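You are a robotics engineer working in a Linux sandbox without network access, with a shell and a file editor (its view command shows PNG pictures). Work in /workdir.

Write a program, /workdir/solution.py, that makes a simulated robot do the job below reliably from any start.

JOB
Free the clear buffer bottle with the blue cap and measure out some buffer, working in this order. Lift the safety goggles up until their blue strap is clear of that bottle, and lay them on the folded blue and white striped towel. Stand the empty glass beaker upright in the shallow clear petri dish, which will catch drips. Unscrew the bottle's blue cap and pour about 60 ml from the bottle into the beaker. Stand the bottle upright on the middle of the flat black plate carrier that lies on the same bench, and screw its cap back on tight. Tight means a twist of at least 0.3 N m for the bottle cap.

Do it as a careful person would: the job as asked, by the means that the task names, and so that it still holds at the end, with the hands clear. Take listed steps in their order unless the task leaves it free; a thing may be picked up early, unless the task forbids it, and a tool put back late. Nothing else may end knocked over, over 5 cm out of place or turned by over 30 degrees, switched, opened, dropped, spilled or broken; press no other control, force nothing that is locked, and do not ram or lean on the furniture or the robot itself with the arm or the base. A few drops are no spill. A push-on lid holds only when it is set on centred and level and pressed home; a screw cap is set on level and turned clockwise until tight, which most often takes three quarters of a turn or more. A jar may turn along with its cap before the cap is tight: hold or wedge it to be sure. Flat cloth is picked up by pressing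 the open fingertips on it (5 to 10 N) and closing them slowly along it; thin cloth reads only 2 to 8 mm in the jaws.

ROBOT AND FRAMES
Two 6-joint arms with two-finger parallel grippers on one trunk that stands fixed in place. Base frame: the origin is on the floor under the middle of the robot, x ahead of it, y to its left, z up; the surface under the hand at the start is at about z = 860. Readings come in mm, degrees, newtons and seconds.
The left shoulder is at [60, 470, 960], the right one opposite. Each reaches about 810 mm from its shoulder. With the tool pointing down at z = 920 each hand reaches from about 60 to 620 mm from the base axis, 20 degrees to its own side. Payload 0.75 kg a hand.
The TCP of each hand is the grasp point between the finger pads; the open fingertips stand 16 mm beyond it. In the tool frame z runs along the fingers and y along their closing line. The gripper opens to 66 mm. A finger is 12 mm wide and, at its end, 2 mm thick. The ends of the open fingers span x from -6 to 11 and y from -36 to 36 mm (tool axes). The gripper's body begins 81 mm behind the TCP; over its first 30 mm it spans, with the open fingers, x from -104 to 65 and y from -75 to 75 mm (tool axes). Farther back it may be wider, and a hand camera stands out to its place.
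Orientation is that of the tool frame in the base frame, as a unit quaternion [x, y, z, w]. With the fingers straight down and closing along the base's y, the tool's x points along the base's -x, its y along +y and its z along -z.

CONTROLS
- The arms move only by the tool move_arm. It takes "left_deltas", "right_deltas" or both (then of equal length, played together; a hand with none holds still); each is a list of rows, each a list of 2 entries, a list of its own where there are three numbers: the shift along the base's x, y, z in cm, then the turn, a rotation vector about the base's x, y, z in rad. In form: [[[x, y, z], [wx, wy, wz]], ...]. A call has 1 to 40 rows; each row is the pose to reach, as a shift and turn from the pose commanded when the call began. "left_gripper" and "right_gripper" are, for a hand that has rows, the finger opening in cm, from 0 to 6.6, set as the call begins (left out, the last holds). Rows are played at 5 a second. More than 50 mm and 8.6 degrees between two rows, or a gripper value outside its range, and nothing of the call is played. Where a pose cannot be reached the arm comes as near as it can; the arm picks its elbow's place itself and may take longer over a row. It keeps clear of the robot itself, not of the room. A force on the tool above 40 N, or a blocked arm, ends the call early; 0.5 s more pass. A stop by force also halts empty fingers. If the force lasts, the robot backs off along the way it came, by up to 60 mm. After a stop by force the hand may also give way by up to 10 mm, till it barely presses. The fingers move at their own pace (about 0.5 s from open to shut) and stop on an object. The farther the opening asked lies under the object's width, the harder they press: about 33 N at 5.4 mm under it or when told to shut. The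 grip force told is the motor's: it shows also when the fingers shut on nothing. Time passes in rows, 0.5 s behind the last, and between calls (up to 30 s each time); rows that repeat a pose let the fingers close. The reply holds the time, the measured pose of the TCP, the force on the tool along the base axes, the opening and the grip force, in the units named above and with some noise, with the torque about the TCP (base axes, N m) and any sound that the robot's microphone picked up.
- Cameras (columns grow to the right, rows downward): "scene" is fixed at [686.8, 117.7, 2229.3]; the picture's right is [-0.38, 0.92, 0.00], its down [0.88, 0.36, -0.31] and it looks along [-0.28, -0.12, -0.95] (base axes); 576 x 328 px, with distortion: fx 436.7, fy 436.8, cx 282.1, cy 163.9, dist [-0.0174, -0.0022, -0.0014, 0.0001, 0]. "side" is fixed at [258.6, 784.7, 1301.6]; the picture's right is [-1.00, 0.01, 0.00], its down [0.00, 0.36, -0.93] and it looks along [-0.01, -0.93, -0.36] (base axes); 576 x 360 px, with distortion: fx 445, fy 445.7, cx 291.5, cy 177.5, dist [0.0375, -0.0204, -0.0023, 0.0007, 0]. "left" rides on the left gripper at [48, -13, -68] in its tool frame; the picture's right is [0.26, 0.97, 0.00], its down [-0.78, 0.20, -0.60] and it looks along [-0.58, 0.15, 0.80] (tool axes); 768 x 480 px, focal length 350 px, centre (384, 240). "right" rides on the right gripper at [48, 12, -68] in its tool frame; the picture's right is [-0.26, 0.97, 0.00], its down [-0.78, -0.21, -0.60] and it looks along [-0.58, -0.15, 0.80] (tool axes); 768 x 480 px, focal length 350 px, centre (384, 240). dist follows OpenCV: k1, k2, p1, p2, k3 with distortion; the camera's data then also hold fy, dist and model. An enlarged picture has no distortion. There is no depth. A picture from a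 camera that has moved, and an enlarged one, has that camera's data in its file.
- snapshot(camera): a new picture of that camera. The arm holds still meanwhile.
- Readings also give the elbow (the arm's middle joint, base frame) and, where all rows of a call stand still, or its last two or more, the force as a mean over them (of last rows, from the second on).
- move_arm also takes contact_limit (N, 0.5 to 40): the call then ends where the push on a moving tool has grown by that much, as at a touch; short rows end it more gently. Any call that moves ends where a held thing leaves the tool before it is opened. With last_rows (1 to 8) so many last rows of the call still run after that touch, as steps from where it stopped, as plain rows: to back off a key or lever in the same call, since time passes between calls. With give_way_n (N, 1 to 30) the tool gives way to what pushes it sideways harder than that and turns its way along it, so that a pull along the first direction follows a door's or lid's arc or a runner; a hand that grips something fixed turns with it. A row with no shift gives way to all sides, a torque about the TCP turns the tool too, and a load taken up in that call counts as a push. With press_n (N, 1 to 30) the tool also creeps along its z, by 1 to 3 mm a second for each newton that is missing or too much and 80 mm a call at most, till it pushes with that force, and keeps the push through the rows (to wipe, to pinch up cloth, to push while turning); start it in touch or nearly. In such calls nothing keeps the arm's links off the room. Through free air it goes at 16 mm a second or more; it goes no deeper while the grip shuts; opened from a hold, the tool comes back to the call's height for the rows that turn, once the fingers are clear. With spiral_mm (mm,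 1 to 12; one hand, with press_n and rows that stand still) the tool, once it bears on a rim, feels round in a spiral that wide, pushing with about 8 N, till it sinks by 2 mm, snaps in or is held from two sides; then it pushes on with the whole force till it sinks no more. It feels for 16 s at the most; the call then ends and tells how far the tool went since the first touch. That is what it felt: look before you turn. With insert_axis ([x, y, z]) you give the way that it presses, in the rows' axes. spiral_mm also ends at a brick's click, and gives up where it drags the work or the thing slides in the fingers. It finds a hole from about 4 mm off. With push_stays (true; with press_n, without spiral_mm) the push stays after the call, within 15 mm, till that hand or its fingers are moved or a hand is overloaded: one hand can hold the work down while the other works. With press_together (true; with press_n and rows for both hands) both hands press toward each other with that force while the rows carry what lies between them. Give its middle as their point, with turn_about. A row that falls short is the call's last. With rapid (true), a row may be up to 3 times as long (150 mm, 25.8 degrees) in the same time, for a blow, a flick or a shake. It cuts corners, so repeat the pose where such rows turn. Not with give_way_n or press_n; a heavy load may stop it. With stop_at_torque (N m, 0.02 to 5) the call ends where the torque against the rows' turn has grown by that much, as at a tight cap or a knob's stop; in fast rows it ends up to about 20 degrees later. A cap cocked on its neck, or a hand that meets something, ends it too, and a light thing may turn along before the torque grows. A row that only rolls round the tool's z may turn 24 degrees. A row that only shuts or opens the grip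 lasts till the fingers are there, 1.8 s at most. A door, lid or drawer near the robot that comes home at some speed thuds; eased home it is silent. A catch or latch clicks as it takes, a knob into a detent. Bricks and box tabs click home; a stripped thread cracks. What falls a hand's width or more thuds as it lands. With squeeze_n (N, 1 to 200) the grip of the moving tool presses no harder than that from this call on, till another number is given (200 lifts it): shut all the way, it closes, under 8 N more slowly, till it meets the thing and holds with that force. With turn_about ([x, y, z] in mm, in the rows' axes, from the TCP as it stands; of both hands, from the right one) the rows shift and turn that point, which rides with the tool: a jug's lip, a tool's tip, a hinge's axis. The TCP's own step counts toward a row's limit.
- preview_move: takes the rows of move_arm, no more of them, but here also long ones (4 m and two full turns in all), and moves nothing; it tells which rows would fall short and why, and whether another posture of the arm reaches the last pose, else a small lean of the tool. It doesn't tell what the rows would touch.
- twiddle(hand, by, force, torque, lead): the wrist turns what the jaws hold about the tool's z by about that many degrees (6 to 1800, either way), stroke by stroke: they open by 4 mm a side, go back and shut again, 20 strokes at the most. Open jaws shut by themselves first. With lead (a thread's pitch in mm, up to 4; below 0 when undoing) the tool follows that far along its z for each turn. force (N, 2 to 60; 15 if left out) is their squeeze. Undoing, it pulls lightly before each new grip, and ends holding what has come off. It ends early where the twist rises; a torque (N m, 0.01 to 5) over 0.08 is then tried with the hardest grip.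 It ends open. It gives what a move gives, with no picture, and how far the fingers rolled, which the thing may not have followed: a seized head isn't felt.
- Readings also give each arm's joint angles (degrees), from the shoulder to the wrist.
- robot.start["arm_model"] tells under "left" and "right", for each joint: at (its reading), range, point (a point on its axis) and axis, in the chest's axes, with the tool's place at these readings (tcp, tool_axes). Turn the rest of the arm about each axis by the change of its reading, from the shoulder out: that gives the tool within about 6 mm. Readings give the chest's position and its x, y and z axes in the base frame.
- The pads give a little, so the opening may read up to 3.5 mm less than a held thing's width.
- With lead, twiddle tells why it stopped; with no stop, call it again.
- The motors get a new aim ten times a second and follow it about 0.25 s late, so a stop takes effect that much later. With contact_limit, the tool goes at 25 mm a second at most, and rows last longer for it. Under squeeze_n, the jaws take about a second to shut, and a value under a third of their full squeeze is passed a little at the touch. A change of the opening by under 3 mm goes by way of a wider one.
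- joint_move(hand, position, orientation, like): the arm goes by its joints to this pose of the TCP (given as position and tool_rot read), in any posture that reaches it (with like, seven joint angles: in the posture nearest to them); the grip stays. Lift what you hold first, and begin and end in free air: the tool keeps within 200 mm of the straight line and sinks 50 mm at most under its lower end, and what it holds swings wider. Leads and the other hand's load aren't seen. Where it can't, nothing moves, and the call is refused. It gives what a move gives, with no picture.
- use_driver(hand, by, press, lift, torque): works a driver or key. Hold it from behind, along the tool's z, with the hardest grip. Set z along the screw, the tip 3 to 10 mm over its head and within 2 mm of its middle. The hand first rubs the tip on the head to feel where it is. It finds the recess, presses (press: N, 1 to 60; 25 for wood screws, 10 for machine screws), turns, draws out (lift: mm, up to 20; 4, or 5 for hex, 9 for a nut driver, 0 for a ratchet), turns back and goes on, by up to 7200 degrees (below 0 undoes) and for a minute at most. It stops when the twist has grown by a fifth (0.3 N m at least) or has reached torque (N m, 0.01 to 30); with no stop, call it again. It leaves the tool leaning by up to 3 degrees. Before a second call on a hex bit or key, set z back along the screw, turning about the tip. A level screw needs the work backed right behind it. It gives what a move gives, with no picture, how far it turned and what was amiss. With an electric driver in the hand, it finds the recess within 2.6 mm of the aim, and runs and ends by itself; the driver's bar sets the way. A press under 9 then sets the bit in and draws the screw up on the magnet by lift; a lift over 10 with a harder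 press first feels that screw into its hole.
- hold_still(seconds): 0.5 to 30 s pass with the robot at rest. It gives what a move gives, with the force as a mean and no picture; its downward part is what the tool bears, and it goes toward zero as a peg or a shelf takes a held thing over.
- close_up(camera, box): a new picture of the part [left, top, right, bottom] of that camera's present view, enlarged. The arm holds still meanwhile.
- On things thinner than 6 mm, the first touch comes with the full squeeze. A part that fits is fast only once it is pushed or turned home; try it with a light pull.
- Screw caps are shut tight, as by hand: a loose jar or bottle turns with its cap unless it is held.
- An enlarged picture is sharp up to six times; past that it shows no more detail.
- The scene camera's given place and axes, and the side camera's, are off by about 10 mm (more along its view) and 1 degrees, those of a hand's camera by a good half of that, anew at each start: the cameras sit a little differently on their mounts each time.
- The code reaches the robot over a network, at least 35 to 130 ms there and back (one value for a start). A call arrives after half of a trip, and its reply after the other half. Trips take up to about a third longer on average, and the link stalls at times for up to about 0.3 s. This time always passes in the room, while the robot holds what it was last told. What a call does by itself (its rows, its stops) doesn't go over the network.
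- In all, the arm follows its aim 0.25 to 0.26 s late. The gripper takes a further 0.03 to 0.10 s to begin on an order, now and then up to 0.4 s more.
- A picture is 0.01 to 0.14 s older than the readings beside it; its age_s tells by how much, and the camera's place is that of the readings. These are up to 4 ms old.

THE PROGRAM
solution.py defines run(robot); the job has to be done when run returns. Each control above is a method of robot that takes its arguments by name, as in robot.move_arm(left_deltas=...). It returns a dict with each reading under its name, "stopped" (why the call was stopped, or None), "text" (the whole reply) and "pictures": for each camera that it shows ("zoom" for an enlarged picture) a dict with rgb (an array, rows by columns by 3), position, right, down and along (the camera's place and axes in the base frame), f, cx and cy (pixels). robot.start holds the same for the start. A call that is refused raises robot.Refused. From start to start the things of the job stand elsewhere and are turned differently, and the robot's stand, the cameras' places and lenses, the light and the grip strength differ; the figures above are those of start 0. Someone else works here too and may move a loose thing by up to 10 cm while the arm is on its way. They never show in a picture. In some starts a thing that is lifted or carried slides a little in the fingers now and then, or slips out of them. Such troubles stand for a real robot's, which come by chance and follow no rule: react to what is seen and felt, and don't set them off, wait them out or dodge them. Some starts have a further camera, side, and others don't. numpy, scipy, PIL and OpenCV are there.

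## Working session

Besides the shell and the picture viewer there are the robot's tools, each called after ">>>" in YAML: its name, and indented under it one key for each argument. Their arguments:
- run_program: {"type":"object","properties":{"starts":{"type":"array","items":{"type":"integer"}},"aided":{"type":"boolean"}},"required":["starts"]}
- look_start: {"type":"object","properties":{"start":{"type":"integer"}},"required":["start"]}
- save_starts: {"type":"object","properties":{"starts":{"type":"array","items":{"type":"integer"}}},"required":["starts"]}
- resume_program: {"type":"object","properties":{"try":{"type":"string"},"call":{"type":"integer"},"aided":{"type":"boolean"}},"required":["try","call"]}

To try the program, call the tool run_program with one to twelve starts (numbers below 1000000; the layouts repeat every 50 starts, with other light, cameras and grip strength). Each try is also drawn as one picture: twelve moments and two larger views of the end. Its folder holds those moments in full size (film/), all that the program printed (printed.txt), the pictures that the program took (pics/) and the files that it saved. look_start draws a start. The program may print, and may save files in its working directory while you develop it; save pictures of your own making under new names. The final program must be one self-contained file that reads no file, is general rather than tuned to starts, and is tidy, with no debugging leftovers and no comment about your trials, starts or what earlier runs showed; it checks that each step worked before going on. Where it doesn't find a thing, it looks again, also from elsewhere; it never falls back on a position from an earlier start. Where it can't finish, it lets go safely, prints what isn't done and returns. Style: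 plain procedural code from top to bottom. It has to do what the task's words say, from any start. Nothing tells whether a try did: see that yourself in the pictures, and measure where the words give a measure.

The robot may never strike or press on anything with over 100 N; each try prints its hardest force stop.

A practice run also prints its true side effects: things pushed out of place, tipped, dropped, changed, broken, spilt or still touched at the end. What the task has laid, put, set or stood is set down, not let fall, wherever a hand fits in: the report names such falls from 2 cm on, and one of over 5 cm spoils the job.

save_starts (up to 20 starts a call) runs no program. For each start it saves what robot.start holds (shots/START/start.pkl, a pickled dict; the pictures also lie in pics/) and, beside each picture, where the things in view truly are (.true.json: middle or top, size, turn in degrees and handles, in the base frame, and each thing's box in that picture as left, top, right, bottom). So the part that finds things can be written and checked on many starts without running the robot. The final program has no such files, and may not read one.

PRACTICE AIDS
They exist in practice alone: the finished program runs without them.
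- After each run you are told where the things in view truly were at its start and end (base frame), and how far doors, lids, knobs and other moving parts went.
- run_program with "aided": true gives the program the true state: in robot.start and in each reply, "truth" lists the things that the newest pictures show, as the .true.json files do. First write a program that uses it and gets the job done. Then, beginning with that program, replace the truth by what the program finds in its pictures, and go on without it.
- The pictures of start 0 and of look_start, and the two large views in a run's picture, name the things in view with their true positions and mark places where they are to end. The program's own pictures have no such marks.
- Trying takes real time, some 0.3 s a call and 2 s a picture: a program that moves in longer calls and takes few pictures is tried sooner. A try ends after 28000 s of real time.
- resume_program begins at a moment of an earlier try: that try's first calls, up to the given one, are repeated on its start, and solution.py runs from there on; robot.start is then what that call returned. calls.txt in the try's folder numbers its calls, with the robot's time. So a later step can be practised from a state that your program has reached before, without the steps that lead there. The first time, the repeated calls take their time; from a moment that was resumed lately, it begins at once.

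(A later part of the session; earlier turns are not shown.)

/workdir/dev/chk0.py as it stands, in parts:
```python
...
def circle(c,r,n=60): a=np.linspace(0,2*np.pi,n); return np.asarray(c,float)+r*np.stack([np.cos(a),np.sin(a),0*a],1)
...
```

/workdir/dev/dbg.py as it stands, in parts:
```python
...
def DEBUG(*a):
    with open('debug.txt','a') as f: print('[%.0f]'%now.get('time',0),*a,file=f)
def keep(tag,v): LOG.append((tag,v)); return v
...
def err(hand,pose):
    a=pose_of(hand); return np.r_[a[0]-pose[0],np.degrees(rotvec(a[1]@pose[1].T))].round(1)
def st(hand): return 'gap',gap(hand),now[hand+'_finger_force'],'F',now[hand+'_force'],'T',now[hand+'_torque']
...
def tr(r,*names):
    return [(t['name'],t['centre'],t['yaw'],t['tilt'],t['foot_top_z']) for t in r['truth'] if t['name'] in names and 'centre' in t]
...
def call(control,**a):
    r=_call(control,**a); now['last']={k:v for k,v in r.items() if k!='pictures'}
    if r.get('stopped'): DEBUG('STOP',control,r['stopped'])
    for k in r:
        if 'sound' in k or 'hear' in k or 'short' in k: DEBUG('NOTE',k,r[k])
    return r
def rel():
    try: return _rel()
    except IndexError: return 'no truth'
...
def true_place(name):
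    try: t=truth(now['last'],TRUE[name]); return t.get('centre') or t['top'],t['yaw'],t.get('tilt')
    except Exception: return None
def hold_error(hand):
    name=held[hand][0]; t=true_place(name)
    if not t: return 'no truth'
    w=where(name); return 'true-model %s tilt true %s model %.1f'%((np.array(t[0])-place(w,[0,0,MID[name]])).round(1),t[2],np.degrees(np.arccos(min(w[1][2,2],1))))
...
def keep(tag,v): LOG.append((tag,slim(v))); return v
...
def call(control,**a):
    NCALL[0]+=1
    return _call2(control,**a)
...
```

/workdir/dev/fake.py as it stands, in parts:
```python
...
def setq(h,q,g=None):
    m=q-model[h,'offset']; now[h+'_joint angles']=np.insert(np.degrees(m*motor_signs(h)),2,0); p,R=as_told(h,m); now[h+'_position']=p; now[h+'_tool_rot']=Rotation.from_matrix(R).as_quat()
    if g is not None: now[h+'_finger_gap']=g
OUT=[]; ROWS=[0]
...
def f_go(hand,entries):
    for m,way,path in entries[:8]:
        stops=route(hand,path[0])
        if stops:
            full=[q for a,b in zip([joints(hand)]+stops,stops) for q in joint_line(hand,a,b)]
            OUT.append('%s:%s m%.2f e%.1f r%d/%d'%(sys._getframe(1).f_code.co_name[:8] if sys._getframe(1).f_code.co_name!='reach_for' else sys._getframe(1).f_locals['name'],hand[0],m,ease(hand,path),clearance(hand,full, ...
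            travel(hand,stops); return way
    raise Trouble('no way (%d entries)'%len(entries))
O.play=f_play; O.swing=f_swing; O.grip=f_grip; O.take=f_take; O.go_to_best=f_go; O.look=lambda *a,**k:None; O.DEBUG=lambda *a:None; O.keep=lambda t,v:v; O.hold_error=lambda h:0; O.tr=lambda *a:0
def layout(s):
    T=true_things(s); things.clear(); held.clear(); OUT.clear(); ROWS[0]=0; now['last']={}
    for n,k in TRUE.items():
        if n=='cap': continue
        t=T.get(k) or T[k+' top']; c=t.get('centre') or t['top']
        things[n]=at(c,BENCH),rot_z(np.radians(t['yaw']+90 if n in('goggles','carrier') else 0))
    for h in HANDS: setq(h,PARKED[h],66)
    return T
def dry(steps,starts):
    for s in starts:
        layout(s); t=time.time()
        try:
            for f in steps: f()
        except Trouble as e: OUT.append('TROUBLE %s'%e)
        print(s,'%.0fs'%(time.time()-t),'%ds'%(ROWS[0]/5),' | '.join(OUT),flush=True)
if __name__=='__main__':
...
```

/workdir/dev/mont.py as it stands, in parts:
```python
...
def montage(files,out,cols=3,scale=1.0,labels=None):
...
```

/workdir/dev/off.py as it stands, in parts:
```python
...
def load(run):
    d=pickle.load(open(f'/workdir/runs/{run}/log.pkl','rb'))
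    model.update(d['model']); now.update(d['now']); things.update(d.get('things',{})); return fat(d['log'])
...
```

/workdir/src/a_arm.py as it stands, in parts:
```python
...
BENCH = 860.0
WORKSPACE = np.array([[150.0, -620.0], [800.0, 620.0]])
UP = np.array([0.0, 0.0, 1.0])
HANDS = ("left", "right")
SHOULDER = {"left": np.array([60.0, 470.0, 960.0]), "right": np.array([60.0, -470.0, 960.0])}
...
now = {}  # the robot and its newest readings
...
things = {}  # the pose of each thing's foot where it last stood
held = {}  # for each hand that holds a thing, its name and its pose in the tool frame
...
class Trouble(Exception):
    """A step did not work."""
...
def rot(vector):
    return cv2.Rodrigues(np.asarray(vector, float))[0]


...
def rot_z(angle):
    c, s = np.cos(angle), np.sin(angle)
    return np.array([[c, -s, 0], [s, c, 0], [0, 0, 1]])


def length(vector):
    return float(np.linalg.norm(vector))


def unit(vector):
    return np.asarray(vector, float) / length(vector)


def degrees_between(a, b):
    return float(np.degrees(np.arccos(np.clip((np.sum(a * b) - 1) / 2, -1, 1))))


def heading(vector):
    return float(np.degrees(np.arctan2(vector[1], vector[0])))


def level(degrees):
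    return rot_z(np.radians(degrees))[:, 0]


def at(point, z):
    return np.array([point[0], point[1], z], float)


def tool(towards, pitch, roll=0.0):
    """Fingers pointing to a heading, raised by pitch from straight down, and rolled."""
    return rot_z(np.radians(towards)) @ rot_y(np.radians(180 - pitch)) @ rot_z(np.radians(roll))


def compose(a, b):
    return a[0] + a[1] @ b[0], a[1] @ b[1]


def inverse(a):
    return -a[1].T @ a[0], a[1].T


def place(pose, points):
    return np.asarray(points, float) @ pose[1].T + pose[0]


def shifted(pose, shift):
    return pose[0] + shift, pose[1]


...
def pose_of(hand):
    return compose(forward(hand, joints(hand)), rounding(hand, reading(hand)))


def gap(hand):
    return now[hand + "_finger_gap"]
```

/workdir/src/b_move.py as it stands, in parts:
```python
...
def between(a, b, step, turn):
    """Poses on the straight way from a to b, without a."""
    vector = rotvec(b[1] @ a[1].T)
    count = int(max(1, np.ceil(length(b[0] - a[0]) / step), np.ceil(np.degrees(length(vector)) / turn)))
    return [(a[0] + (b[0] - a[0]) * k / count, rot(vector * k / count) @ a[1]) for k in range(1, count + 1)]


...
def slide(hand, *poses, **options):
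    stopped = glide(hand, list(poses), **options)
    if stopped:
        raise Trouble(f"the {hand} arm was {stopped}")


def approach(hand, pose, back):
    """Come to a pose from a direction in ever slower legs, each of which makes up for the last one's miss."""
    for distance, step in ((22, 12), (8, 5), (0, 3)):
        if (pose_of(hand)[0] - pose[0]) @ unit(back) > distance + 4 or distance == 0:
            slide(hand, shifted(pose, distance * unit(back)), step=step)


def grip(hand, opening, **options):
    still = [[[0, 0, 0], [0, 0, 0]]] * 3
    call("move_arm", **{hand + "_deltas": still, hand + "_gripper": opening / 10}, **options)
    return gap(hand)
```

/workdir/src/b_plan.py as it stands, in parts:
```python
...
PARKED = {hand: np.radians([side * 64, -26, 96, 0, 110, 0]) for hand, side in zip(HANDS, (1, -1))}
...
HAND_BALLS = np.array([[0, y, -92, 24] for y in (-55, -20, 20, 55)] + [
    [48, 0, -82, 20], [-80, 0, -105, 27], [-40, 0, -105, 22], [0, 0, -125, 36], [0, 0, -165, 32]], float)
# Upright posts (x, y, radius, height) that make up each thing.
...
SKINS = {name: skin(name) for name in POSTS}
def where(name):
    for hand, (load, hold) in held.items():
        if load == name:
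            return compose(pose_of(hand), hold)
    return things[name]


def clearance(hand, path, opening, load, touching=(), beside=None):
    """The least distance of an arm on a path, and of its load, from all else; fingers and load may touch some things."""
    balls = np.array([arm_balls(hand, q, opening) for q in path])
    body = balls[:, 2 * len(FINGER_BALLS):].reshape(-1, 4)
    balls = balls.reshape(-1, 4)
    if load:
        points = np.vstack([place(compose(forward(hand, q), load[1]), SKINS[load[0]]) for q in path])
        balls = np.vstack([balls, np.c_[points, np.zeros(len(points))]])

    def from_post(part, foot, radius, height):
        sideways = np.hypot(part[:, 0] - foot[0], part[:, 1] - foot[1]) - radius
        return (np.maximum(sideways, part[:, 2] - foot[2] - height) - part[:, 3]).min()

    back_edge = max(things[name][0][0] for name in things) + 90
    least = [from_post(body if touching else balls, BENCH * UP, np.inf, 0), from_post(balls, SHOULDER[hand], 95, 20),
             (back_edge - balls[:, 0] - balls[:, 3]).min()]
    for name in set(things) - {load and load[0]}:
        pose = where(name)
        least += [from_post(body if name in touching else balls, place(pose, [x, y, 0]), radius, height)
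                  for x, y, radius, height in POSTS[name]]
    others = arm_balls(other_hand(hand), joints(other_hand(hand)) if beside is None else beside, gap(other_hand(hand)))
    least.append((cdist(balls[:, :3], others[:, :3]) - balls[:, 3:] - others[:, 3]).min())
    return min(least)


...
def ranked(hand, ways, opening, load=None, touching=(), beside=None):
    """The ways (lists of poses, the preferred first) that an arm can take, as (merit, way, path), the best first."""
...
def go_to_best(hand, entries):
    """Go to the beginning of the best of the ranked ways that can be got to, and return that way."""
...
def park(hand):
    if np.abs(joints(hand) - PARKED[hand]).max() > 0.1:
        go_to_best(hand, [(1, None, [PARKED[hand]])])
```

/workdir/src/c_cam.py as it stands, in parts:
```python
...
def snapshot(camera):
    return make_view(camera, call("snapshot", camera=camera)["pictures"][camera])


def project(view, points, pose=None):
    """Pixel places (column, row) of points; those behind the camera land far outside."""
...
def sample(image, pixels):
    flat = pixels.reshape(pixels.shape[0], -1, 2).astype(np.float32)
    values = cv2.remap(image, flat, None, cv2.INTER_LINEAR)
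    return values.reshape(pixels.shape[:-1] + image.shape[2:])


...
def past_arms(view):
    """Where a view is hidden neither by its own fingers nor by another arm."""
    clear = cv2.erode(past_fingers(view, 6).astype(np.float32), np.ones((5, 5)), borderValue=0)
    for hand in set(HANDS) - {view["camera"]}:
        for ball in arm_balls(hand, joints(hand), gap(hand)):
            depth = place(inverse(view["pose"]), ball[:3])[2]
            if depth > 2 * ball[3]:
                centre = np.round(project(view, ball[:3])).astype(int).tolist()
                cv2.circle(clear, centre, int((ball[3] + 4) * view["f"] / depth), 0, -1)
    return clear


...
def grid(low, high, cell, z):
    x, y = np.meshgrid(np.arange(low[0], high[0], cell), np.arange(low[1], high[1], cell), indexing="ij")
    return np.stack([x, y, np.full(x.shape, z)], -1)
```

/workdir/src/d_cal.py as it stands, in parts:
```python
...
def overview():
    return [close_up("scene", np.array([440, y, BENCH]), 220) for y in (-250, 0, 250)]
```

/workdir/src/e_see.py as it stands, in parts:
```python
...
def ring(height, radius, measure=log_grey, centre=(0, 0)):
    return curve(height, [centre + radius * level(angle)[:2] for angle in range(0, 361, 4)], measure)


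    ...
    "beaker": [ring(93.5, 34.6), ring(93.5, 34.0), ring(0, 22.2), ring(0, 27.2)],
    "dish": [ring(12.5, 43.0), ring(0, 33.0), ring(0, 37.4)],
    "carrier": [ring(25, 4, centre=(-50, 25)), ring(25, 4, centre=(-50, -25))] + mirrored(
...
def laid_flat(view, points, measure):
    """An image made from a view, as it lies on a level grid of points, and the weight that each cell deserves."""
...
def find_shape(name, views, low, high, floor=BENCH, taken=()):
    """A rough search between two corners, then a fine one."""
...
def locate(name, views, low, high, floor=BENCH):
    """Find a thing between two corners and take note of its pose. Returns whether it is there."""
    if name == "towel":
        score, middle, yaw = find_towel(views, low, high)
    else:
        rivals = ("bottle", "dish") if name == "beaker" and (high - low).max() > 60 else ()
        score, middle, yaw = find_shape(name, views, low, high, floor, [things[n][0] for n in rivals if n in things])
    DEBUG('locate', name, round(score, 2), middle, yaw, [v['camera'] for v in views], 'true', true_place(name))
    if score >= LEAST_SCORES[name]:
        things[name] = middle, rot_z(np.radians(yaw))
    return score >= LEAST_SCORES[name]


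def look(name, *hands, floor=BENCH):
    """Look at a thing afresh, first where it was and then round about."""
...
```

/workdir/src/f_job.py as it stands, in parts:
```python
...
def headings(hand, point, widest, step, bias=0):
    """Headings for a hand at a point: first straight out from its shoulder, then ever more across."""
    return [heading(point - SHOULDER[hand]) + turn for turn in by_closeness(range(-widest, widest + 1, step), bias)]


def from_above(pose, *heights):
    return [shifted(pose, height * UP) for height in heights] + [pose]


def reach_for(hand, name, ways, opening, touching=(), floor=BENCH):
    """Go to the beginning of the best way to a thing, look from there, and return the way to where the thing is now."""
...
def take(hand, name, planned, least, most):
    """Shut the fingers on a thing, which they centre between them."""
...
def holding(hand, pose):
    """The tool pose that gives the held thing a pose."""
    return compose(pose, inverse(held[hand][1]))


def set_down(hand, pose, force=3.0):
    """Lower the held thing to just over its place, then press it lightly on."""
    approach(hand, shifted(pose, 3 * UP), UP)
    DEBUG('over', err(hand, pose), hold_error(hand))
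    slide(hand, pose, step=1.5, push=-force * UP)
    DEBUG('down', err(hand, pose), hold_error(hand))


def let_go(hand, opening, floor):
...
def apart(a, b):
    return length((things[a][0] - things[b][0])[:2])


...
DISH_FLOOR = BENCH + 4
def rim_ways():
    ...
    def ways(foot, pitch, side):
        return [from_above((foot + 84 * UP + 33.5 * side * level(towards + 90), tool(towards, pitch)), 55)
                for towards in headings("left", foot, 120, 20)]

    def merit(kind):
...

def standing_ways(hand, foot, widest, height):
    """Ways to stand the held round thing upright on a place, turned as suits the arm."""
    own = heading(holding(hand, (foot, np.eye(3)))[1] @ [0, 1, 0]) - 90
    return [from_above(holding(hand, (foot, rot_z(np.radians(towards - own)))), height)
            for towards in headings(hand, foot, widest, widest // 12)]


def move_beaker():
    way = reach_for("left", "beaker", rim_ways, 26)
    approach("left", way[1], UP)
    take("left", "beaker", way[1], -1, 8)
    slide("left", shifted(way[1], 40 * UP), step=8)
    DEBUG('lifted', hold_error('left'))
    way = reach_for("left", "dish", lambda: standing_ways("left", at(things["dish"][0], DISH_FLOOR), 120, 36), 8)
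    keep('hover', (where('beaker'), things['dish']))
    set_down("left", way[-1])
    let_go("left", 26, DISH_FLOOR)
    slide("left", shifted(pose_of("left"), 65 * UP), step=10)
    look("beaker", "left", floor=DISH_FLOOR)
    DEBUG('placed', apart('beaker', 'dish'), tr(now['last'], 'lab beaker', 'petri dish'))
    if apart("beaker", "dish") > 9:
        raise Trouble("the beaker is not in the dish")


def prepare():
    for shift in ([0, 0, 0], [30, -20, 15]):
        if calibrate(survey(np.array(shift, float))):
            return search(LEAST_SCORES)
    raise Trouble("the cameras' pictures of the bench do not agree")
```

View /workdir/pics/m.png

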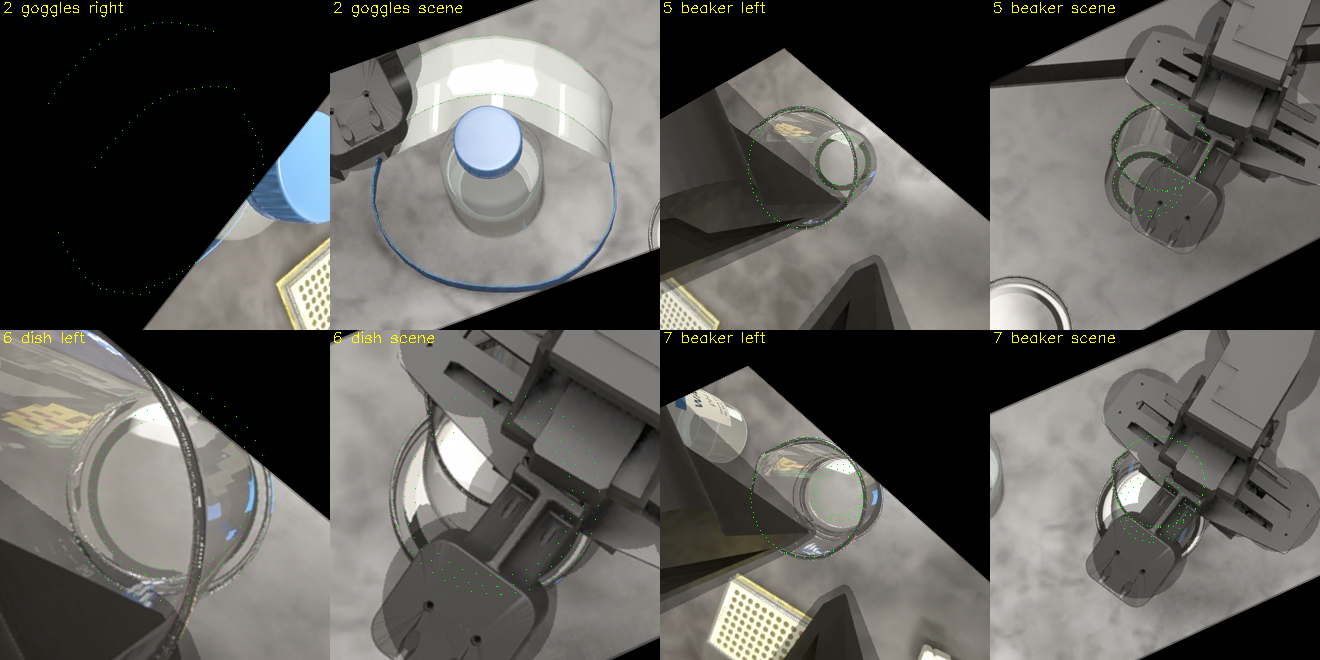

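```bash
cd /workdir; python3 - <<'E'
s=open('src/b_plan.py').read()
s=s.replace('[48, 0, -82, 20], [-80, 0, -105, 27], [-40, 0, -105, 22], [0, 0, -125, 36], [0, 0, -165, 32]], float)','[48, 0, -82, 20], [-80, 0, -105, 27], [-80, 0, -130, 27], [-40, 0, -105, 22], [0, 0, -125, 36], [0, 0, -165, 32]])')
open('src/b_plan.py','w').write(s)
s=open('src/c_cam.py').read()
s=s.replace('(ball[3] + 4)','(ball[3] + 7)'); open('src/c_cam.py','w').write(s)
s=open('src/e_see.py').read()
s=s.replace('''    "dish": [ring(12.5''','''    "rim": [ring(93.5, 34.6), ring(93.5, 34.0)],
    "dish": [ring(12.5''')
s=s.replace('''        score, middle, yaw = find_shape(name, views, low, high, floor, [things[n][0] for n in rivals if n in things])''','''        shape = "rim" if name == "beaker" and floor != BENCH else name
        score, middle, yaw = find_shape(shape, views, low, high, floor, [things[n][0] for n in rivals if n in things])''')
s+='''

def clutter():
    """Points on the outlines of the bright things on the bench, the bottle left out."""
    points, views = grid(*WORKSPACE, 4, BENCH + 10), overview()
    flats = [laid_flat(view, points, log_grey) for view in views]
    seen = sum(weight for _, weight in flats)
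    flat = sum(image * weight for image, weight in flats) / (seen + 1e-6)
    three = np.ones((3, 3))
    lightest, darkest = cv2.dilate(flat, three), cv2.erode(flat, three)
    outlines = (lightest - darkest > 0.35) & (lightest > np.median(flat[seen > 0]) + 0.45) & (cv2.erode(seen, three) > 0)
    points = points[outlines]
    eye, foot = views[0]["pose"][0], things["bottle"][0]
    shadow = [eye + (foot + z * UP - eye) * (eye[2] - BENCH) / (eye[2] - BENCH - z) for z in (0, 50, 100, 150)]
    return points[cdist(points, shadow).min(1) > 46]
'''
open('src/e_see.py','w').write(s)
s=open('src/f_job.py').read()
s=s.replace('''def from_above(pose, *heights):
    return [shifted(pose, height * UP) for height in heights] + [pose]
''','''def facing_of(pose):
    return heading(pose[1][:, 1]) - 90


def from_above(pose, *heights, back=0):
    """A way down to a pose, which may begin some distance back."""
    way = [shifted(pose, height * UP) for height in heights] + [pose]
    return [shifted(way[0], -back * level(facing_of(pose)))] * (back > 0) + way
''')
s=s.replace('''        return [from_above((foot + 84 * UP + 33.5 * side * level(towards + 90), tool(towards, pitch)), 55)
                for towards in headings("left", foot, 120, 20)]
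''','''        for towards in headings("left", foot, 120, 20):
            wall, axes = foot + 84 * UP + 33.5 * side * level(towards + 90), tool(towards, pitch)
            yield from_above((wall - axes @ [4.5, 0, 0], axes), 50, back=50)
''')
s=s.replace('''def standing_ways(hand, foot, widest, height):''','''def standing_ways(foot, widest, height, back):''')
s=s.replace('''    own = heading(holding(hand, (foot, np.eye(3)))[1] @ [0, 1, 0]) - 90
    return [from_above(holding(hand, (foot, rot_z(np.radians(towards - own)))), height)
            for towards in headings(hand, foot, widest, widest // 12)]''','''    own = facing_of(holding("left", (foot, np.eye(3))))
    return [from_above(holding("left", (foot, rot_z(np.radians(towards - own)))), height, back=back)
            for towards in headings("left", foot, widest, widest // 12)]''')
i=s.index('def move_beaker'); j=s.index('def prepare')
s=s[:i]+'''def move_beaker():
    way = reach_for("left", "beaker", rim_ways, 26)
    slide("left", way[1])
    approach("left", way[2], UP)
    take("left", "beaker", way[2], -1, 8)
    slide("left", shifted(way[2], 40 * UP), step=8)
    DEBUG('lifted', hold_error('left'))
    way = reach_for("left", "dish", lambda: standing_ways(at(things["dish"][0], DISH_FLOOR), 120, 36, 90), 8)
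    slide("left", way[1], step=12)
    set_down("left", way[2])
    let_go("left", 26, DISH_FLOOR)
    slide("left", shifted(pose_of("left"), 65 * UP), step=10)
    park("left")
    look("beaker", floor=DISH_FLOOR)
    DEBUG('placed', apart('beaker', 'dish'), tr(now['last'], 'lab beaker', 'petri dish'))
    if apart("beaker", "dish") > 9:
        raise Trouble("the beaker is not in the dish")


# ---------------------------------------------------------------- the carrier

CARRIER_TOP = BENCH + 24
LEFT_REACH = 745


def from_shoulder(hand, point):
    return length((point - SHOULDER[hand])[:2])


def off_carrier(points, middles):
    """How far points lie from the carrier as it passes through some places."""
    local = (points[:, None] - np.reshape(middles, (-1, 3))) @ things["carrier"][1]
    return np.maximum(np.abs(local[..., 0] - 4.5) - 83.5, np.abs(local[..., 1]) - 61).min(1)


def working_places():
    """Where the bottle can stand to be opened, and where the carrier can be drawn for both hands to reach it."""
    bottle, carrier = things["bottle"][0], things["carrier"][0]
    if from_shoulder("left", carrier) <= LEFT_REACH:
        return bottle, carrier
    points = clutter()
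    points = np.vstack([points[off_carrier(points, carrier) > 12]] +
                       [place(things[name], SKINS[name]) for name in ("towel", "goggles", "dish")])
    spots = grid(bottle[:2] - 90, bottle[:2] + 91, 15, BENCH).reshape(-1, 3)
    spot_costs = np.linalg.norm(spots - bottle, axis=1) + 20 * np.maximum(55 - cdist(spots, points).min(1), 0)
    options = []
    for radius, towards in itertools.product((LEFT_REACH - 10, LEFT_REACH - 35), np.arange(-70, -20, 1.5)):
        goal = at(SHOULDER["left"] + radius * level(towards), BENCH)
        lane = np.linspace(carrier, goal, 8)[1:]
        costs = spot_costs + 20 * np.maximum(53 - off_carrier(spots, lane), 0)
        crowding = np.sort(np.maximum(22 - off_carrier(points, lane), 0))[-5:].mean()
        options.append((costs.min() + length(goal - carrier) + 10 * crowding, spots[costs.argmin()], goal))
    return min(options, key=lambda option: option[0])[1:]


def drag_ways(goal):
    """Ways to press the open fingertips on the carrier and to draw it to a goal; beside the bottle if that is on it."""
    middle, axes = things["carrier"]
    shift, loaded = at(goal - middle, 0), apart("bottle", "carrier") < 40
    places = [axes @ [x, y, 0] for x, y in itertools.product(range(-54, 55, 9), range(-36, 37, 9))] if loaded else [0 * UP]
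    for offset in sorted(places, key=lambda offset: -offset @ shift):
        for towards, pitch in itertools.product(headings("right", middle + shift / 2, 80, 10), (30, 40, 50, 20)):
            tips = np.array([offset + side * 34 * level(towards + 90) for side in (-1, 1)])
            if (np.abs(tips @ axes)[:, :2] < [60, 40]).all() and not (loaded and np.linalg.norm(tips, axis=1).min() < 44):
                hand_axes = tool(towards, pitch)
                start = at(middle + offset, CARRIER_TOP) - hand_axes @ [8, 0, 16], hand_axes
                way = from_above(start, 50, back=60 * loaded)
                if not loaded or ranked("right", [way], 66, None, ["carrier"]):
                    yield way + from_above(shifted(start, shift), 50)[::-1]


def drag_carrier(goal):
    for _ in range(4):
        if length((things["carrier"][0] - goal)[:2]) < 14:
            return
        loaded = apart("bottle", "carrier") < 40
        entries = ranked("right", drag_ways(goal), 66, ("bottle", (-1e4 * UP, np.eye(3))) if 0 else None, ["carrier"])
        way = go_to_best("right", entries)
        grip("right", 66)
        slide("right", *way[:-3])
        approach("right", shifted(way[-3], 3 * UP), UP)
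        for force in (5, 10, 15):
            slide("right", way[-3], push=-force * UP)
        along = unit(way[-2][0] - way[-3][0])
        DEBUG('pressed', err('right', way[-3]), st('right'), true_place('carrier'))
        for pose in between(way[-3], way[-2], 50, 90):
            slide("right", pose, step=5, push=10 * along - 15 * UP)
            call('snapshot', camera='scene'); DEBUG('dragged', err('right', pose), st('right'), true_place('carrier'))
        slide("right", pose_of("right"), push=0 * UP)
        slide("right", shifted(pose_of("right"), 50 * UP), step=10)
        things["carrier"] = goal, things["carrier"][1]
        park("right")
        look("carrier")
    raise Trouble("the carrier does not follow the fingers")


# ---------------------------------------------------------------- the bottle and its cap

CAP_PITCH = 45


def cap_grip(foot, towards):
    axes = tool(towards, CAP_PITCH)
    return foot + 143 * UP - axes @ [3.5, 0, 8], axes


def stroke_ways(foot):
    """Ways to come down on the cap and to carry it round anticlockwise, the longest first."""
    for span, middle in itertools.product((70, 55, 40), headings("right", foot, 50, 10, 10)):
        poses = [cap_grip(foot, middle + turn) for turn in np.linspace(-span / 2, span / 2, 5)]
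        yield from_above(poses[0], 45, back=40) + poses[1:]


def leaving_room(entries, foot):
    """The left hand's best ways to a place for the bottle, ranked anew by the room left for work on the cap."""
    def merit(entry):
        strokes = ranked("right", stroke_ways(foot), 56, None, ["bottle"], entry[2][-1])
        return entry[0] * max([0] + [stroke[0] for stroke in strokes])

    return sorted([(merit(entry),) + entry[1:] for entry in entries[:12]], key=lambda entry: -entry[0])


def body_ways(foot):
    """Ways to bring the left fingers round the bottle's neck and down its body."""
    for towards in headings("left", foot, 60, 6, 12):
        yield from_above((foot + 75 * UP + 15 * level(towards), tool(towards, 80)), 65, back=70)


def wrist_down(entries):
    return [entry for entry in entries if entry[2][-1][4] < 0]


def hold_bottle():
    look("bottle")
    spot, goal = working_places()
    foot = things["bottle"][0]
    DEBUG('places', spot - foot, goal - things['carrier'][0])
    way = go_to_best("left", leaving_room(wrist_down(ranked("left", body_ways(foot), 66, None, ["bottle"])), foot))
    grip("left", 66)
    slide("left", way[1])
    approach("left", way[2], UP)
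    take("left", "bottle", way[2], 54, 63)
    if length(spot - foot) > 5:
        slide("left", shifted(way[2], 25 * UP), step=8)
        entries = wrist_down(ranked("left", standing_ways(spot, 60, 25, 0), gap("left"), held["left"], ["bottle"]))
        set_down("left", go_to_best("left", leaving_room(entries, spot))[-1])
    now["carrier home"], now["carrier goal"] = things["carrier"][0], goal


def fetch_carrier():
    drag_carrier(now["carrier goal"])


def open_bottle():
    slide("left", pose_of("left"), push=-4 * UP)
    way = go_to_best("right", ranked("right", stroke_ways(at(where("bottle")[0], BENCH)), 56, None, ["bottle"]))
    grip("right", 56)
    look("bottle", "right")
    DEBUG('bottle seen - felt', things['bottle'][0] - where('bottle')[0], hold_error('left'))
    held["left"] = "bottle", compose(inverse(pose_of("left")), (things["bottle"][0], where("bottle")[1]))
    angles = [facing_of(way[2]) + turn for turn in np.linspace(0, degrees_between(way[2][1], way[-1][1]), 9)]
    slide("right", shifted(cap_grip(things["bottle"][0], angles[0]), 45 * UP))
    undone = 0
    while undone < 600:
        def stroke():
            foot = place(where("bottle"), 143 * UP) - 143 * UP
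            return [shifted(cap_grip(foot, angle), min(undone + angle - angles[0], 320) / 90 * UP) for angle in angles]
        if undone:
            slide("right", *stroke()[-2::-1], turn=8)
        approach("right", stroke()[0], UP)
        DEBUG('at cap', err('right', stroke()[0]))
        if not 36 < grip("right", 0) < 46:
            raise Trouble("the right hand has no good hold of the cap")
        rise = stroke()[0][0][2] - cap_grip(where("bottle")[0], 0)[0][2]
        things["cap"] = shifted(where("bottle"), (135 + rise) * where("bottle")[1][:, 2])
        in_hand = compose(inverse(pose_of("right")), things.pop("cap"))
        poses = stroke()
        slide("right", *poses[1:], turn=4.5, push=1.5 * UP)
        undone += angles[-1] - angles[0]
        call('snapshot', camera='scene'); DEBUG('stroke', undone, err('right', poses[-1]), st('right'), st('left'), rel())
        if undone > 230:
            slide("right", shifted(poses[-1], 8 * UP), step=3, push=3 * UP)
            height = (compose(pose_of("right"), in_hand)[0] - where("bottle")[0])[2]
            DEBUG('pull', height, st('right'))
            if height > 144:
                break
            slide("right", shifted(pose_of("right"), 0 * UP), push=0 * UP)
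        grip("right", 54)
    slide("right", shifted(pose_of("right"), 45 * UP), step=8)
    held["right"] = "cap", in_hand
    keep('cap', snapshot('right')); DEBUG('cap', hold_error('right'), in_hand)
    park("right")
    keep('cap', snapshot('right'))


# ---------------------------------------------------------------- pouring

def pour_pose(towards, side, tilt):
    """The tool's pose with the bottle tilted sideways; its lip nears the beaker's mouth as the tilt grows."""
    own = facing_of(holding("left", (UP, np.eye(3))))
    tip = rot(level(towards) * np.radians(-side * tilt))
    across = level(towards + 90 * side)
    short, over = (np.interp(tilt, (0, 40, 60, 72), values) for values in ((80, 42, 20, 8), (95, 70, 42, 26)))
    lip = things["beaker"][0] - short * across + (95 + over) * UP
    return holding("left", (lip - tip @ (18.5 * across + 148 * UP), tip @ rot_z(np.radians(towards - own))))


def pour_kinds():
    return list(itertools.product(headings("left", things["beaker"][0], 90, 10), (1, -1)))


def pour_ways():
    return [[pour_pose(*kind, tilt) for tilt in (0, 20, 40, 60, 72, 95)] for kind in pour_kinds()]


def start_pour():
    slide("left", shifted(pose_of("left"), 40 * UP), step=8)
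    ways = pour_ways()
    way = go_to_best("left", wrist_down(ranked("left", ways, gap("left"), held["left"])))
    now["kind"] = pour_kinds()[[w is way for w in ways].index(True)]
    DEBUG('pour', now['kind'], hold_error('left'))


def dry_pour():
    slide("left", *[pour_pose(*now["kind"], tilt) for tilt in (20, 40, 60, 72, 88, 72, 60, 40, 20, 0)])


def stand_bottle():
    foot = at(things["carrier"][0], CARRIER_TOP)
    entries = wrist_down(ranked("left", standing_ways(foot, 36, 25, 60), gap("left"), held["left"], ["carrier"]))
    way = go_to_best("left", leaving_room(entries, foot))
    slide("left", way[1])
    set_down("left", way[2])


def dry_close():
    way = go_to_best("right", ranked("right", stroke_ways(where("bottle")[0]), 41, None, ["bottle"]))
    slide("right", *way[1:]); held.pop("right", 0)
    slide("right", shifted(pose_of("right"), 45 * UP)); park("right")
    let_go("left", 66, CARRIER_TOP); slide("left", *from_above(pose_of("left"), 65, back=70)[1::-1]); park("left")


def return_carrier():
    if length((things["carrier"][0] - now["carrier home"])[:2]) > 25:
        drag_carrier(now["carrier home"])


'''+s[j:]
open('src/f_job.py','w').write(s)
E
cat > dev/v8.py <<'E'
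from dev.chk0 import *
import dev.off as O
ims=[]
for s in(0,7,12,22,28,38):
    L=dict(load(f'020_start{s}')); V=[v for v in L['views'] if v['camera']=='scene']
    for v in V: v['clear']=np.ones(v['rgb'].shape[:2],np.float32)
    O.overview=lambda:V; O.DEBUG=lambda *a:0; things.clear(); locate('bottle',V,*WORKSPACE); P=clutter()
    pts=grid(*WORKSPACE,2,BENCH+10); im=np.max([sample(bgr(v),project(v,pts)) for v in V],0).copy()
    for p in P: cv2.circle(im,tuple(((p[:2]-WORKSPACE[0])/2)[::-1].astype(int).tolist()),1,(0,0,255))
    ims.append(im[:,60:-60])
montage(ims,'pics/m.png',3)
E
timeout 200 python3 -m dev.v8
```

```text
(no output)
```

View /workdir/pics/m.png

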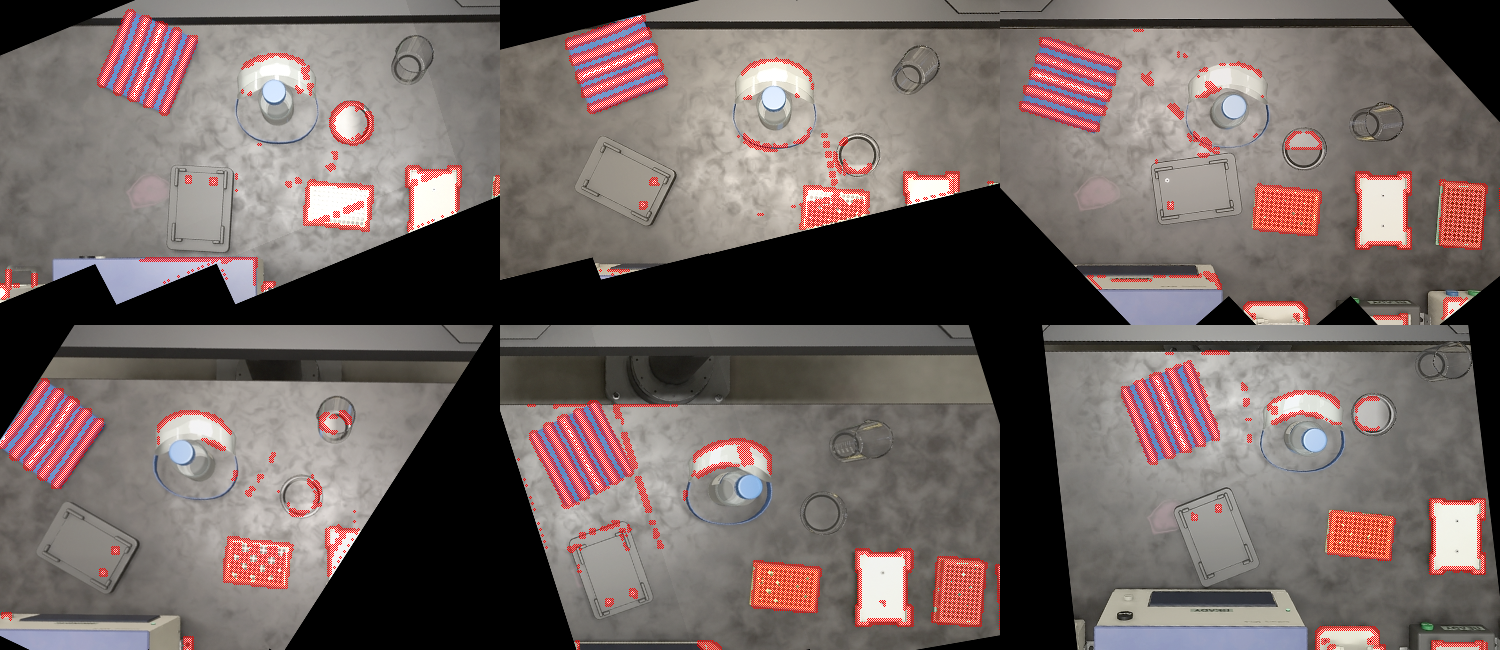

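```bash
cd /workdir; python3 - <<'E'
s=open('src/f_job.py').read()
s=s.replace('spots = grid(bottle[:2] - 90, bottle[:2] + 91, 15, BENCH)','spots = grid(bottle[:2] - 75, bottle[:2] + 91, 15, BENCH)')
s=s.replace('''        entries = ranked("right", drag_ways(goal), 66, ("bottle", (-1e4 * UP, np.eye(3))) if 0 else None, ["carrier"])
''','''        entries = ranked("right", drag_ways(goal), 66, ("bottle", None) if loaded else None, ["carrier"])
''')
s=s.replace('''        things["carrier"] = goal, things["carrier"][1]
''','''        for name in ("bottle", "carrier")[not loaded:]:
            things[name] = at(goal, things[name][0][2]), things[name][1]
''')
open('src/f_job.py','w').write(s)
s=open('src/b_plan.py').read()
s=s.replace('''    if load:
        points = np.vstack''','''    if load and load[1]:
        points = np.vstack''')
open('src/b_plan.py','w').write(s)
s=open('dev/fake.py').read()
s=s.replace("def layout(s):",'''def f_clutter():
    b=now['b0']; P=np.array([[x,y,0] for x in np.linspace(-43,43,22) for y in(-64,64)]+[[x,y,0] for y in np.linspace(-64,64,32) for x in(-43,43)])
    return np.vstack([P@rot_z(np.radians(-6)).T+b+[195,120,10],[[b[0]+295,y,870] for y in range(-500,300,8)]])
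O.clutter=f_clutter; O.call=lambda *a,**k:0; O.snapshot=lambda *a:0; O.st=lambda h:0; O.rel=lambda:0
def f_grip(h,o,**k): now[h+'_finger_gap']=o or 41; return o or 41
O.grip=f_grip
_wp=working_places
def f_wp():
    r=_wp(); OUT.append('spot %s goal %s'%((r[0]-things['bottle'][0])[:2].astype(int),(r[1]-things['carrier'][0])[:2].astype(int))); return r
O.working_places=f_wp
def layout(s):''').replace("    for h in HANDS: setq(h,PARKED[h],66)","    for h in HANDS: setq(h,PARKED[h],66)\n    now['b0']=things['bottle'][0]")
s=s.replace("for f in steps: f()","for f in steps:\n                f()\n                if f.__name__=='move_beaker' and len(steps)>2: OUT.clear()")
s=s.replace("""OUT.append('%s:%s m%.2f e%.1f r%d/%d'%(sys._getframe(1).f_code.co_name[:8] if""","""sys._getframe(1).f_code.co_name=='park' or OUT.append('%s:%s m%.2f e%.1f r%d/%d'%(sys._getframe(1).f_code.co_name[:4] if""")
open('dev/fake.py','w').write(s)
E
ALL=move_goggles,move_beaker,hold_bottle,fetch_carrier,open_bottle,start_pour,dry_pour,stand_bottle,dry_close,return_carrier
(timeout 550 python3 -m dev.fake $ALL "range(0,20)" > /tmp/a.txt 2>&1 &  timeout 550 python3 -m dev.fake $ALL "range(20,40)" > /tmp/b.txt 2>&1; wait); cat /tmp/a.txt /tmp/b.txt | sed 's/ e1.0//g; s/ | /|/g' | cut -c1-250
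```

```text
0 10s 213s spot [0 0] goal [-56  -3]|hold:l m0.41 r16/3|swing|drag:r m1.00 r45/3|open:r m0.45 r28/1|star:l m0.04 r8/1|stan:l m0.24 e0.8 r18/1|dry_:r m0.70 r28/1|TROUBLE no way (1 entries)
1 5s 162s spot [0 0] goal [0 0]|hold:l m0.54 r16/3|swing|open:r m0.71 r28/1|star:l m0.08 e0.8 r8/1|stan:l m0.00 e0.7 r14/1|TROUBLE no way (0 entries)
2 9s 166s spot [0 0] goal [0 0]|hold:l m0.65 r16/3|swing|open:r m0.82 r28/1|star:l m0.07 r8/1|stan:l m0.24 r16/1|dry_:r m0.59 r28/1|TROUBLE the right arm cannot follow a straight way
3 5s 148s spot [0 0] goal [-18  26]|hold:l m0.40 r16/1|swing|drag:r m1.00 r44/3|open:r m0.53 r28/1|TROUBLE the right arm cannot follow a straight way
4 5s 147s spot [0 0] goal [ -4 213]|hold:l m0.40 r16/3|swing|drag:r m0.27 e0.7 r44/1|open:r m0.52 e0.7 r28/1|TROUBLE the right arm cannot follow a straight way
5 12s 212s spot [0 0] goal [-84  94]|hold:l m0.61 r16/3|swing|drag:r m1.00 r35/1|open:r m0.73 r28/1|star:l m0.04 e0.5 r8/1|stan:l m0.24 e0.8 r17/1|dry_:r m0.70 r28/1|TROUBLE no way (1 entries)
6 8s 171s spot [0 0] goal [0 0]|hold:l m0.51 r16/3|swing|open:r m0.58 r28/1|star:l m0.08 r8/1|stan:l m0.10 e0.7 r18/1|dry_:r m0.39 r28/1|TROUBLE the right arm cannot follow a straight way
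7 13s 212s spot [0 0] goal [-46 101]|hold:l m0.65 r16/3|swing|drag:r m1.00 r29/1|open:r m0.82 r28/2|star:l m0.07 r8/1|stan:l m0.27 e0.8 r17/1|dry_:r m0.71 r28/1|TROUBLE no way (1 entries)
8 11s 207s spot [0 0] goal [-42  40]|hold:l m0.65 r16/3|swing|drag:r m1.00 r29/2|open:r m0.82 r28/1|star:l m0.07 r8/1|stan:l m0.23 e0.8 r18/1|dry_:r m0.68 r28/1|TROUBLE no way (1 entries)
9 6s 142s spot [0 0] goal [  3 167]|hold:l m0.57 r16/1|swing|drag:r m1.00 r35/1|open:r m0.65 r28/1|TROUBLE the right arm cannot follow a straight way
10 15s 202s spot [0 0] goal [-106  103]|hold:l m0.78 r16/3|swing|drag:r m0.95 r41/1|open:r m0.90 r28/1|star:l m0.04 r8/1|stan:l m0.27 e0.8 r18/1|dry_:r m0.71 r27/1|TROUBLE no way (1 entries)
11 7s 166s spot [0 0] goal [0 0]|hold:l m0.61 r16/3|swing|open:r m0.73 r28/1|star:l m0.04 r8/1|stan:l m0.10 r17/1|dry_:r m0.36 r28/1|TROUBLE the right arm cannot follow a straight way
12 18s 210s spot [-15   0] goal [-29  -5]|hold:l m0.78 r16/1|swing|hold:l m0.66 r23/1|drag:r m1.00 r26/3|open:r m0.95 r28/1|star:l m0.04 r19/1|stan:l m0.10 e0.5 r13/1|dry_:r m0.39 r27/1|TROUBLE no way (1 entries)
13 6s 153s spot [0 0] goal [-84  93]|hold:l m0.54 r16/3|swing|drag:r m0.98 r28/3|open:r m0.68 r28/1|TROUBLE the right arm cannot follow a straight way
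14 12s 206s spot [0 0] goal [-17 111]|hold:l m0.74 r16/1|swing|drag:r m1.00 r28/1|open:r m0.93 r28/1|star:l m0.09 e0.4 r8/1|stan:l m0.24 e0.8 r17/1|dry_:r m0.70 r28/1|TROUBLE no way (1 entries)
15 6s 143s spot [0 0] goal [-92  55]|hold:l m0.63 r16/1|swing|drag:r m1.00 r28/1|open:r m0.79 r28/1|TROUBLE the right arm cannot follow a straight way
16 11s 214s spot [0 0] goal [-40 114]|hold:l m0.65 r16/2|swing|drag:r m0.98 r28/3|open:r m0.82 r28/1|star:l m0.07 e0.8 r8/1|stan:l m0.26 e0.8 r17/1|dry_:r m0.71 r28/1|TROUBLE no way (1 entries)
17 11s 207s spot [0 0] goal [-35  10]|hold:l m0.73 r16/3|swing|drag:r m1.00 r45/3|open:r m0.88 r28/1|star:l m0.05 r8/1|stan:l m0.23 e0.8 r18/1|dry_:r m0.68 r28/1|TROUBLE no way (1 entries)
18 11s 206s spot [0 0] goal [-26  22]|hold:l m0.65 r16/3|swing|drag:r m1.00 r45/3|open:r m0.82 r28/1|star:l m0.07 r8/1|stan:l m0.24 e0.8 r18/1|dry_:r m0.70 r28/1|TROUBLE no way (1 entries)
19 11s 214s spot [0 0] goal [-37  52]|hold:l m0.57 r16/3|swing|drag:r m1.00 r32/2|open:r m0.66 r28/1|star:l m0.05 r8/1|stan:l m0.25 e0.8 r17/1|dry_:r m0.71 r27/1|TROUBLE no way (1 entries)
20 4s 151s spot [0 0] goal [-73  40]|hold:l m0.25 r16/3|swing|drag:r m1.00 r28/2|open:r m0.37 r28/1|TROUBLE the right arm cannot follow a straight way
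21 6s 141s spot [0 0] goal [-43 166]|hold:l m0.63 r16/3|swing|drag:r m1.00 r42/1|open:r m0.79 r28/1|TROUBLE the right arm cannot follow a straight way
22 22s 260s spot [-30  30] goal [-97 194]|hold:l m0.72 r16/3|swing|hold:l m0.60 r25/1|drag:r m0.81 r39/1|open:r m0.90 r28/1|star:l m0.09 r17/1|stan:l m0.56 e0.8 r15/1|dry_:r m0.87 r28/1|swing|drag:r m0.20 r35/3
23 8s 166s spot [0 0] goal [0 0]|hold:l m0.65 r16/3|swing|open:r m0.82 r28/1|star:l m0.07 r8/1|stan:l m0.12 e0.7 r18/1|dry_:r m0.47 r28/1|TROUBLE the right arm cannot follow a straight way
24 13s 210s spot [0 0] goal [-6 24]|hold:l m0.65 r16/3|swing|drag:r m1.00 r44/3|open:r m0.82 r28/1|star:l m0.07 e0.9 r8/1|stan:l m0.25 e0.8 r17/1|dry_:r m0.71 r28/1|TROUBLE no way (1 entries)
25 13s 211s spot [0 0] goal [-105   85]|hold:l m0.65 r16/3|swing|drag:r m1.00 r36/1|open:r m0.82 r28/2|star:l m0.07 r8/1|stan:l m0.27 e0.8 r17/1|dry_:r m0.71 r28/1|TROUBLE no way (1 entries)
26 20s 218s spot [-45  45] goal [-112   88]|hold:l m0.72 r16/1|swing|hold:l m0.57 r25/1|drag:r m0.91 r22/3|open:r m0.95 r28/1|star:l m0.09 r26/1|stan:l m0.71 r19/1|dry_:r m0.87 r28/1|swing|TROUBLE no way (0 entries)
27 12s 219s spot [0 0] goal [-57  40]|hold:l m0.54 r16/3|swing|drag:r m1.00 r32/2|open:r m0.71 r28/2|star:l m0.08 e0.5 r8/1|stan:l m0.25 e0.8 r18/1|dry_:r m0.71 r28/1|TROUBLE no way (1 entries)
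28 17s 238s spot [ 0 45] goal [-142  155]|hold:l m0.60 r16/3|swing|hold:l m0.24 r20/1|drag:r m1.00 r45/1|open:r m0.38 e0.6 r28/1|star:l m0.08 r27/3|stan:l m0.79 e0.9 r19/3|dry_:r m1.00 r28/1|swing|TROUBLE no way (0 entries)
29 10s 218s spot [0 0] goal [-37  68]|hold:l m0.54 r16/3|swing|drag:r m1.00 r35/2|open:r m0.71 r28/1|star:l m0.08 r8/1|stan:l m0.24 e0.8 r17/1|dry_:r m0.70 r28/1|TROUBLE no way (1 entries)
30 6s 142s spot [0 0] goal [-71   3]|hold:l m0.63 r16/2|swing|drag:r m0.99 r27/2|open:r m0.79 r28/1|TROUBLE the right arm cannot follow a straight way
31 13s 204s spot [0 0] goal [-52  70]|hold:l m0.73 r16/3|swing|drag:r m1.00 r37/2|open:r m0.88 r28/1|star:l m0.05 r8/1|stan:l m0.21 e0.9 r17/1|dry_:r m0.68 r27/1|TROUBLE no way (1 entries)
32 10s 181s spot [0 0] goal [0 0]|hold:l m0.62 r16/3|swing|open:r m0.82 r28/1|star:l m0.07 e0.9 r8/1|stan:l m0.22 e0.8 r17/1|dry_:r m0.62 r28/1|TROUBLE no way (1 entries)
33 11s 214s spot [0 0] goal [-51   8]|hold:l m0.55 r16/3|swing|drag:r m1.00 r45/3|open:r m0.58 r28/1|star:l m0.08 r8/1|stan:l m0.24 e0.8 r18/1|dry_:r m0.70 r28/1|TROUBLE no way (1 entries)
34 6s 166s spot [0 0] goal [0 0]|hold:l m0.64 r16/3|swing|open:r m0.82 r28/1|star:l m0.07 r8/1|stan:l m0.03 r18/1|dry_:r m0.06 e0.1 r28/1|TROUBLE the right arm cannot follow a straight way
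35 7s 113s spot [15 45] goal [-187  117]|hold:l m0.41 e0.9 r16/3|swing|hold:l m0.00 r21/1|drag:r m0.71 e0.9 r23/1|TROUBLE no way (0 entries)
36 3s 156s spot [0 0] goal [-14 109]|hold:l m0.40 r12/2|swing|drag:r m0.95 r45/1|open:r m0.53 r28/1|TROUBLE the right arm cannot follow a straight way
37 12s 204s spot [0 0] goal [-64 189]|hold:l m0.78 r16/3|swing|drag:r m0.98 r24/1|open:r m0.90 r28/1|star:l m0.04 r8/1|stan:l m0.21 e0.9 r15/1|dry_:r m0.68 r27/1|TROUBLE no way (1 entries)
38 6s 182s spot [0 0] goal [0 0]|hold:l m0.04 r16/1|swing|open:r m0.95 r28/1|star:l m0.08 e0.4 r8/2|stan:l m0.20 e0.8 r12/1|dry_:r m0.55 r28/1|swing
39 11s 207s spot [0 0] goal [-16  28]|hold:l m0.74 r16/2|swing|drag:r m1.00 r45/3|open:r m0.93 r28/1|star:l m0.09 e0.8 r8/1|stan:l m0.24 e0.8 r17/1|dry_:r m0.70 r28/1|TROUBLE no way (1 entries)
```

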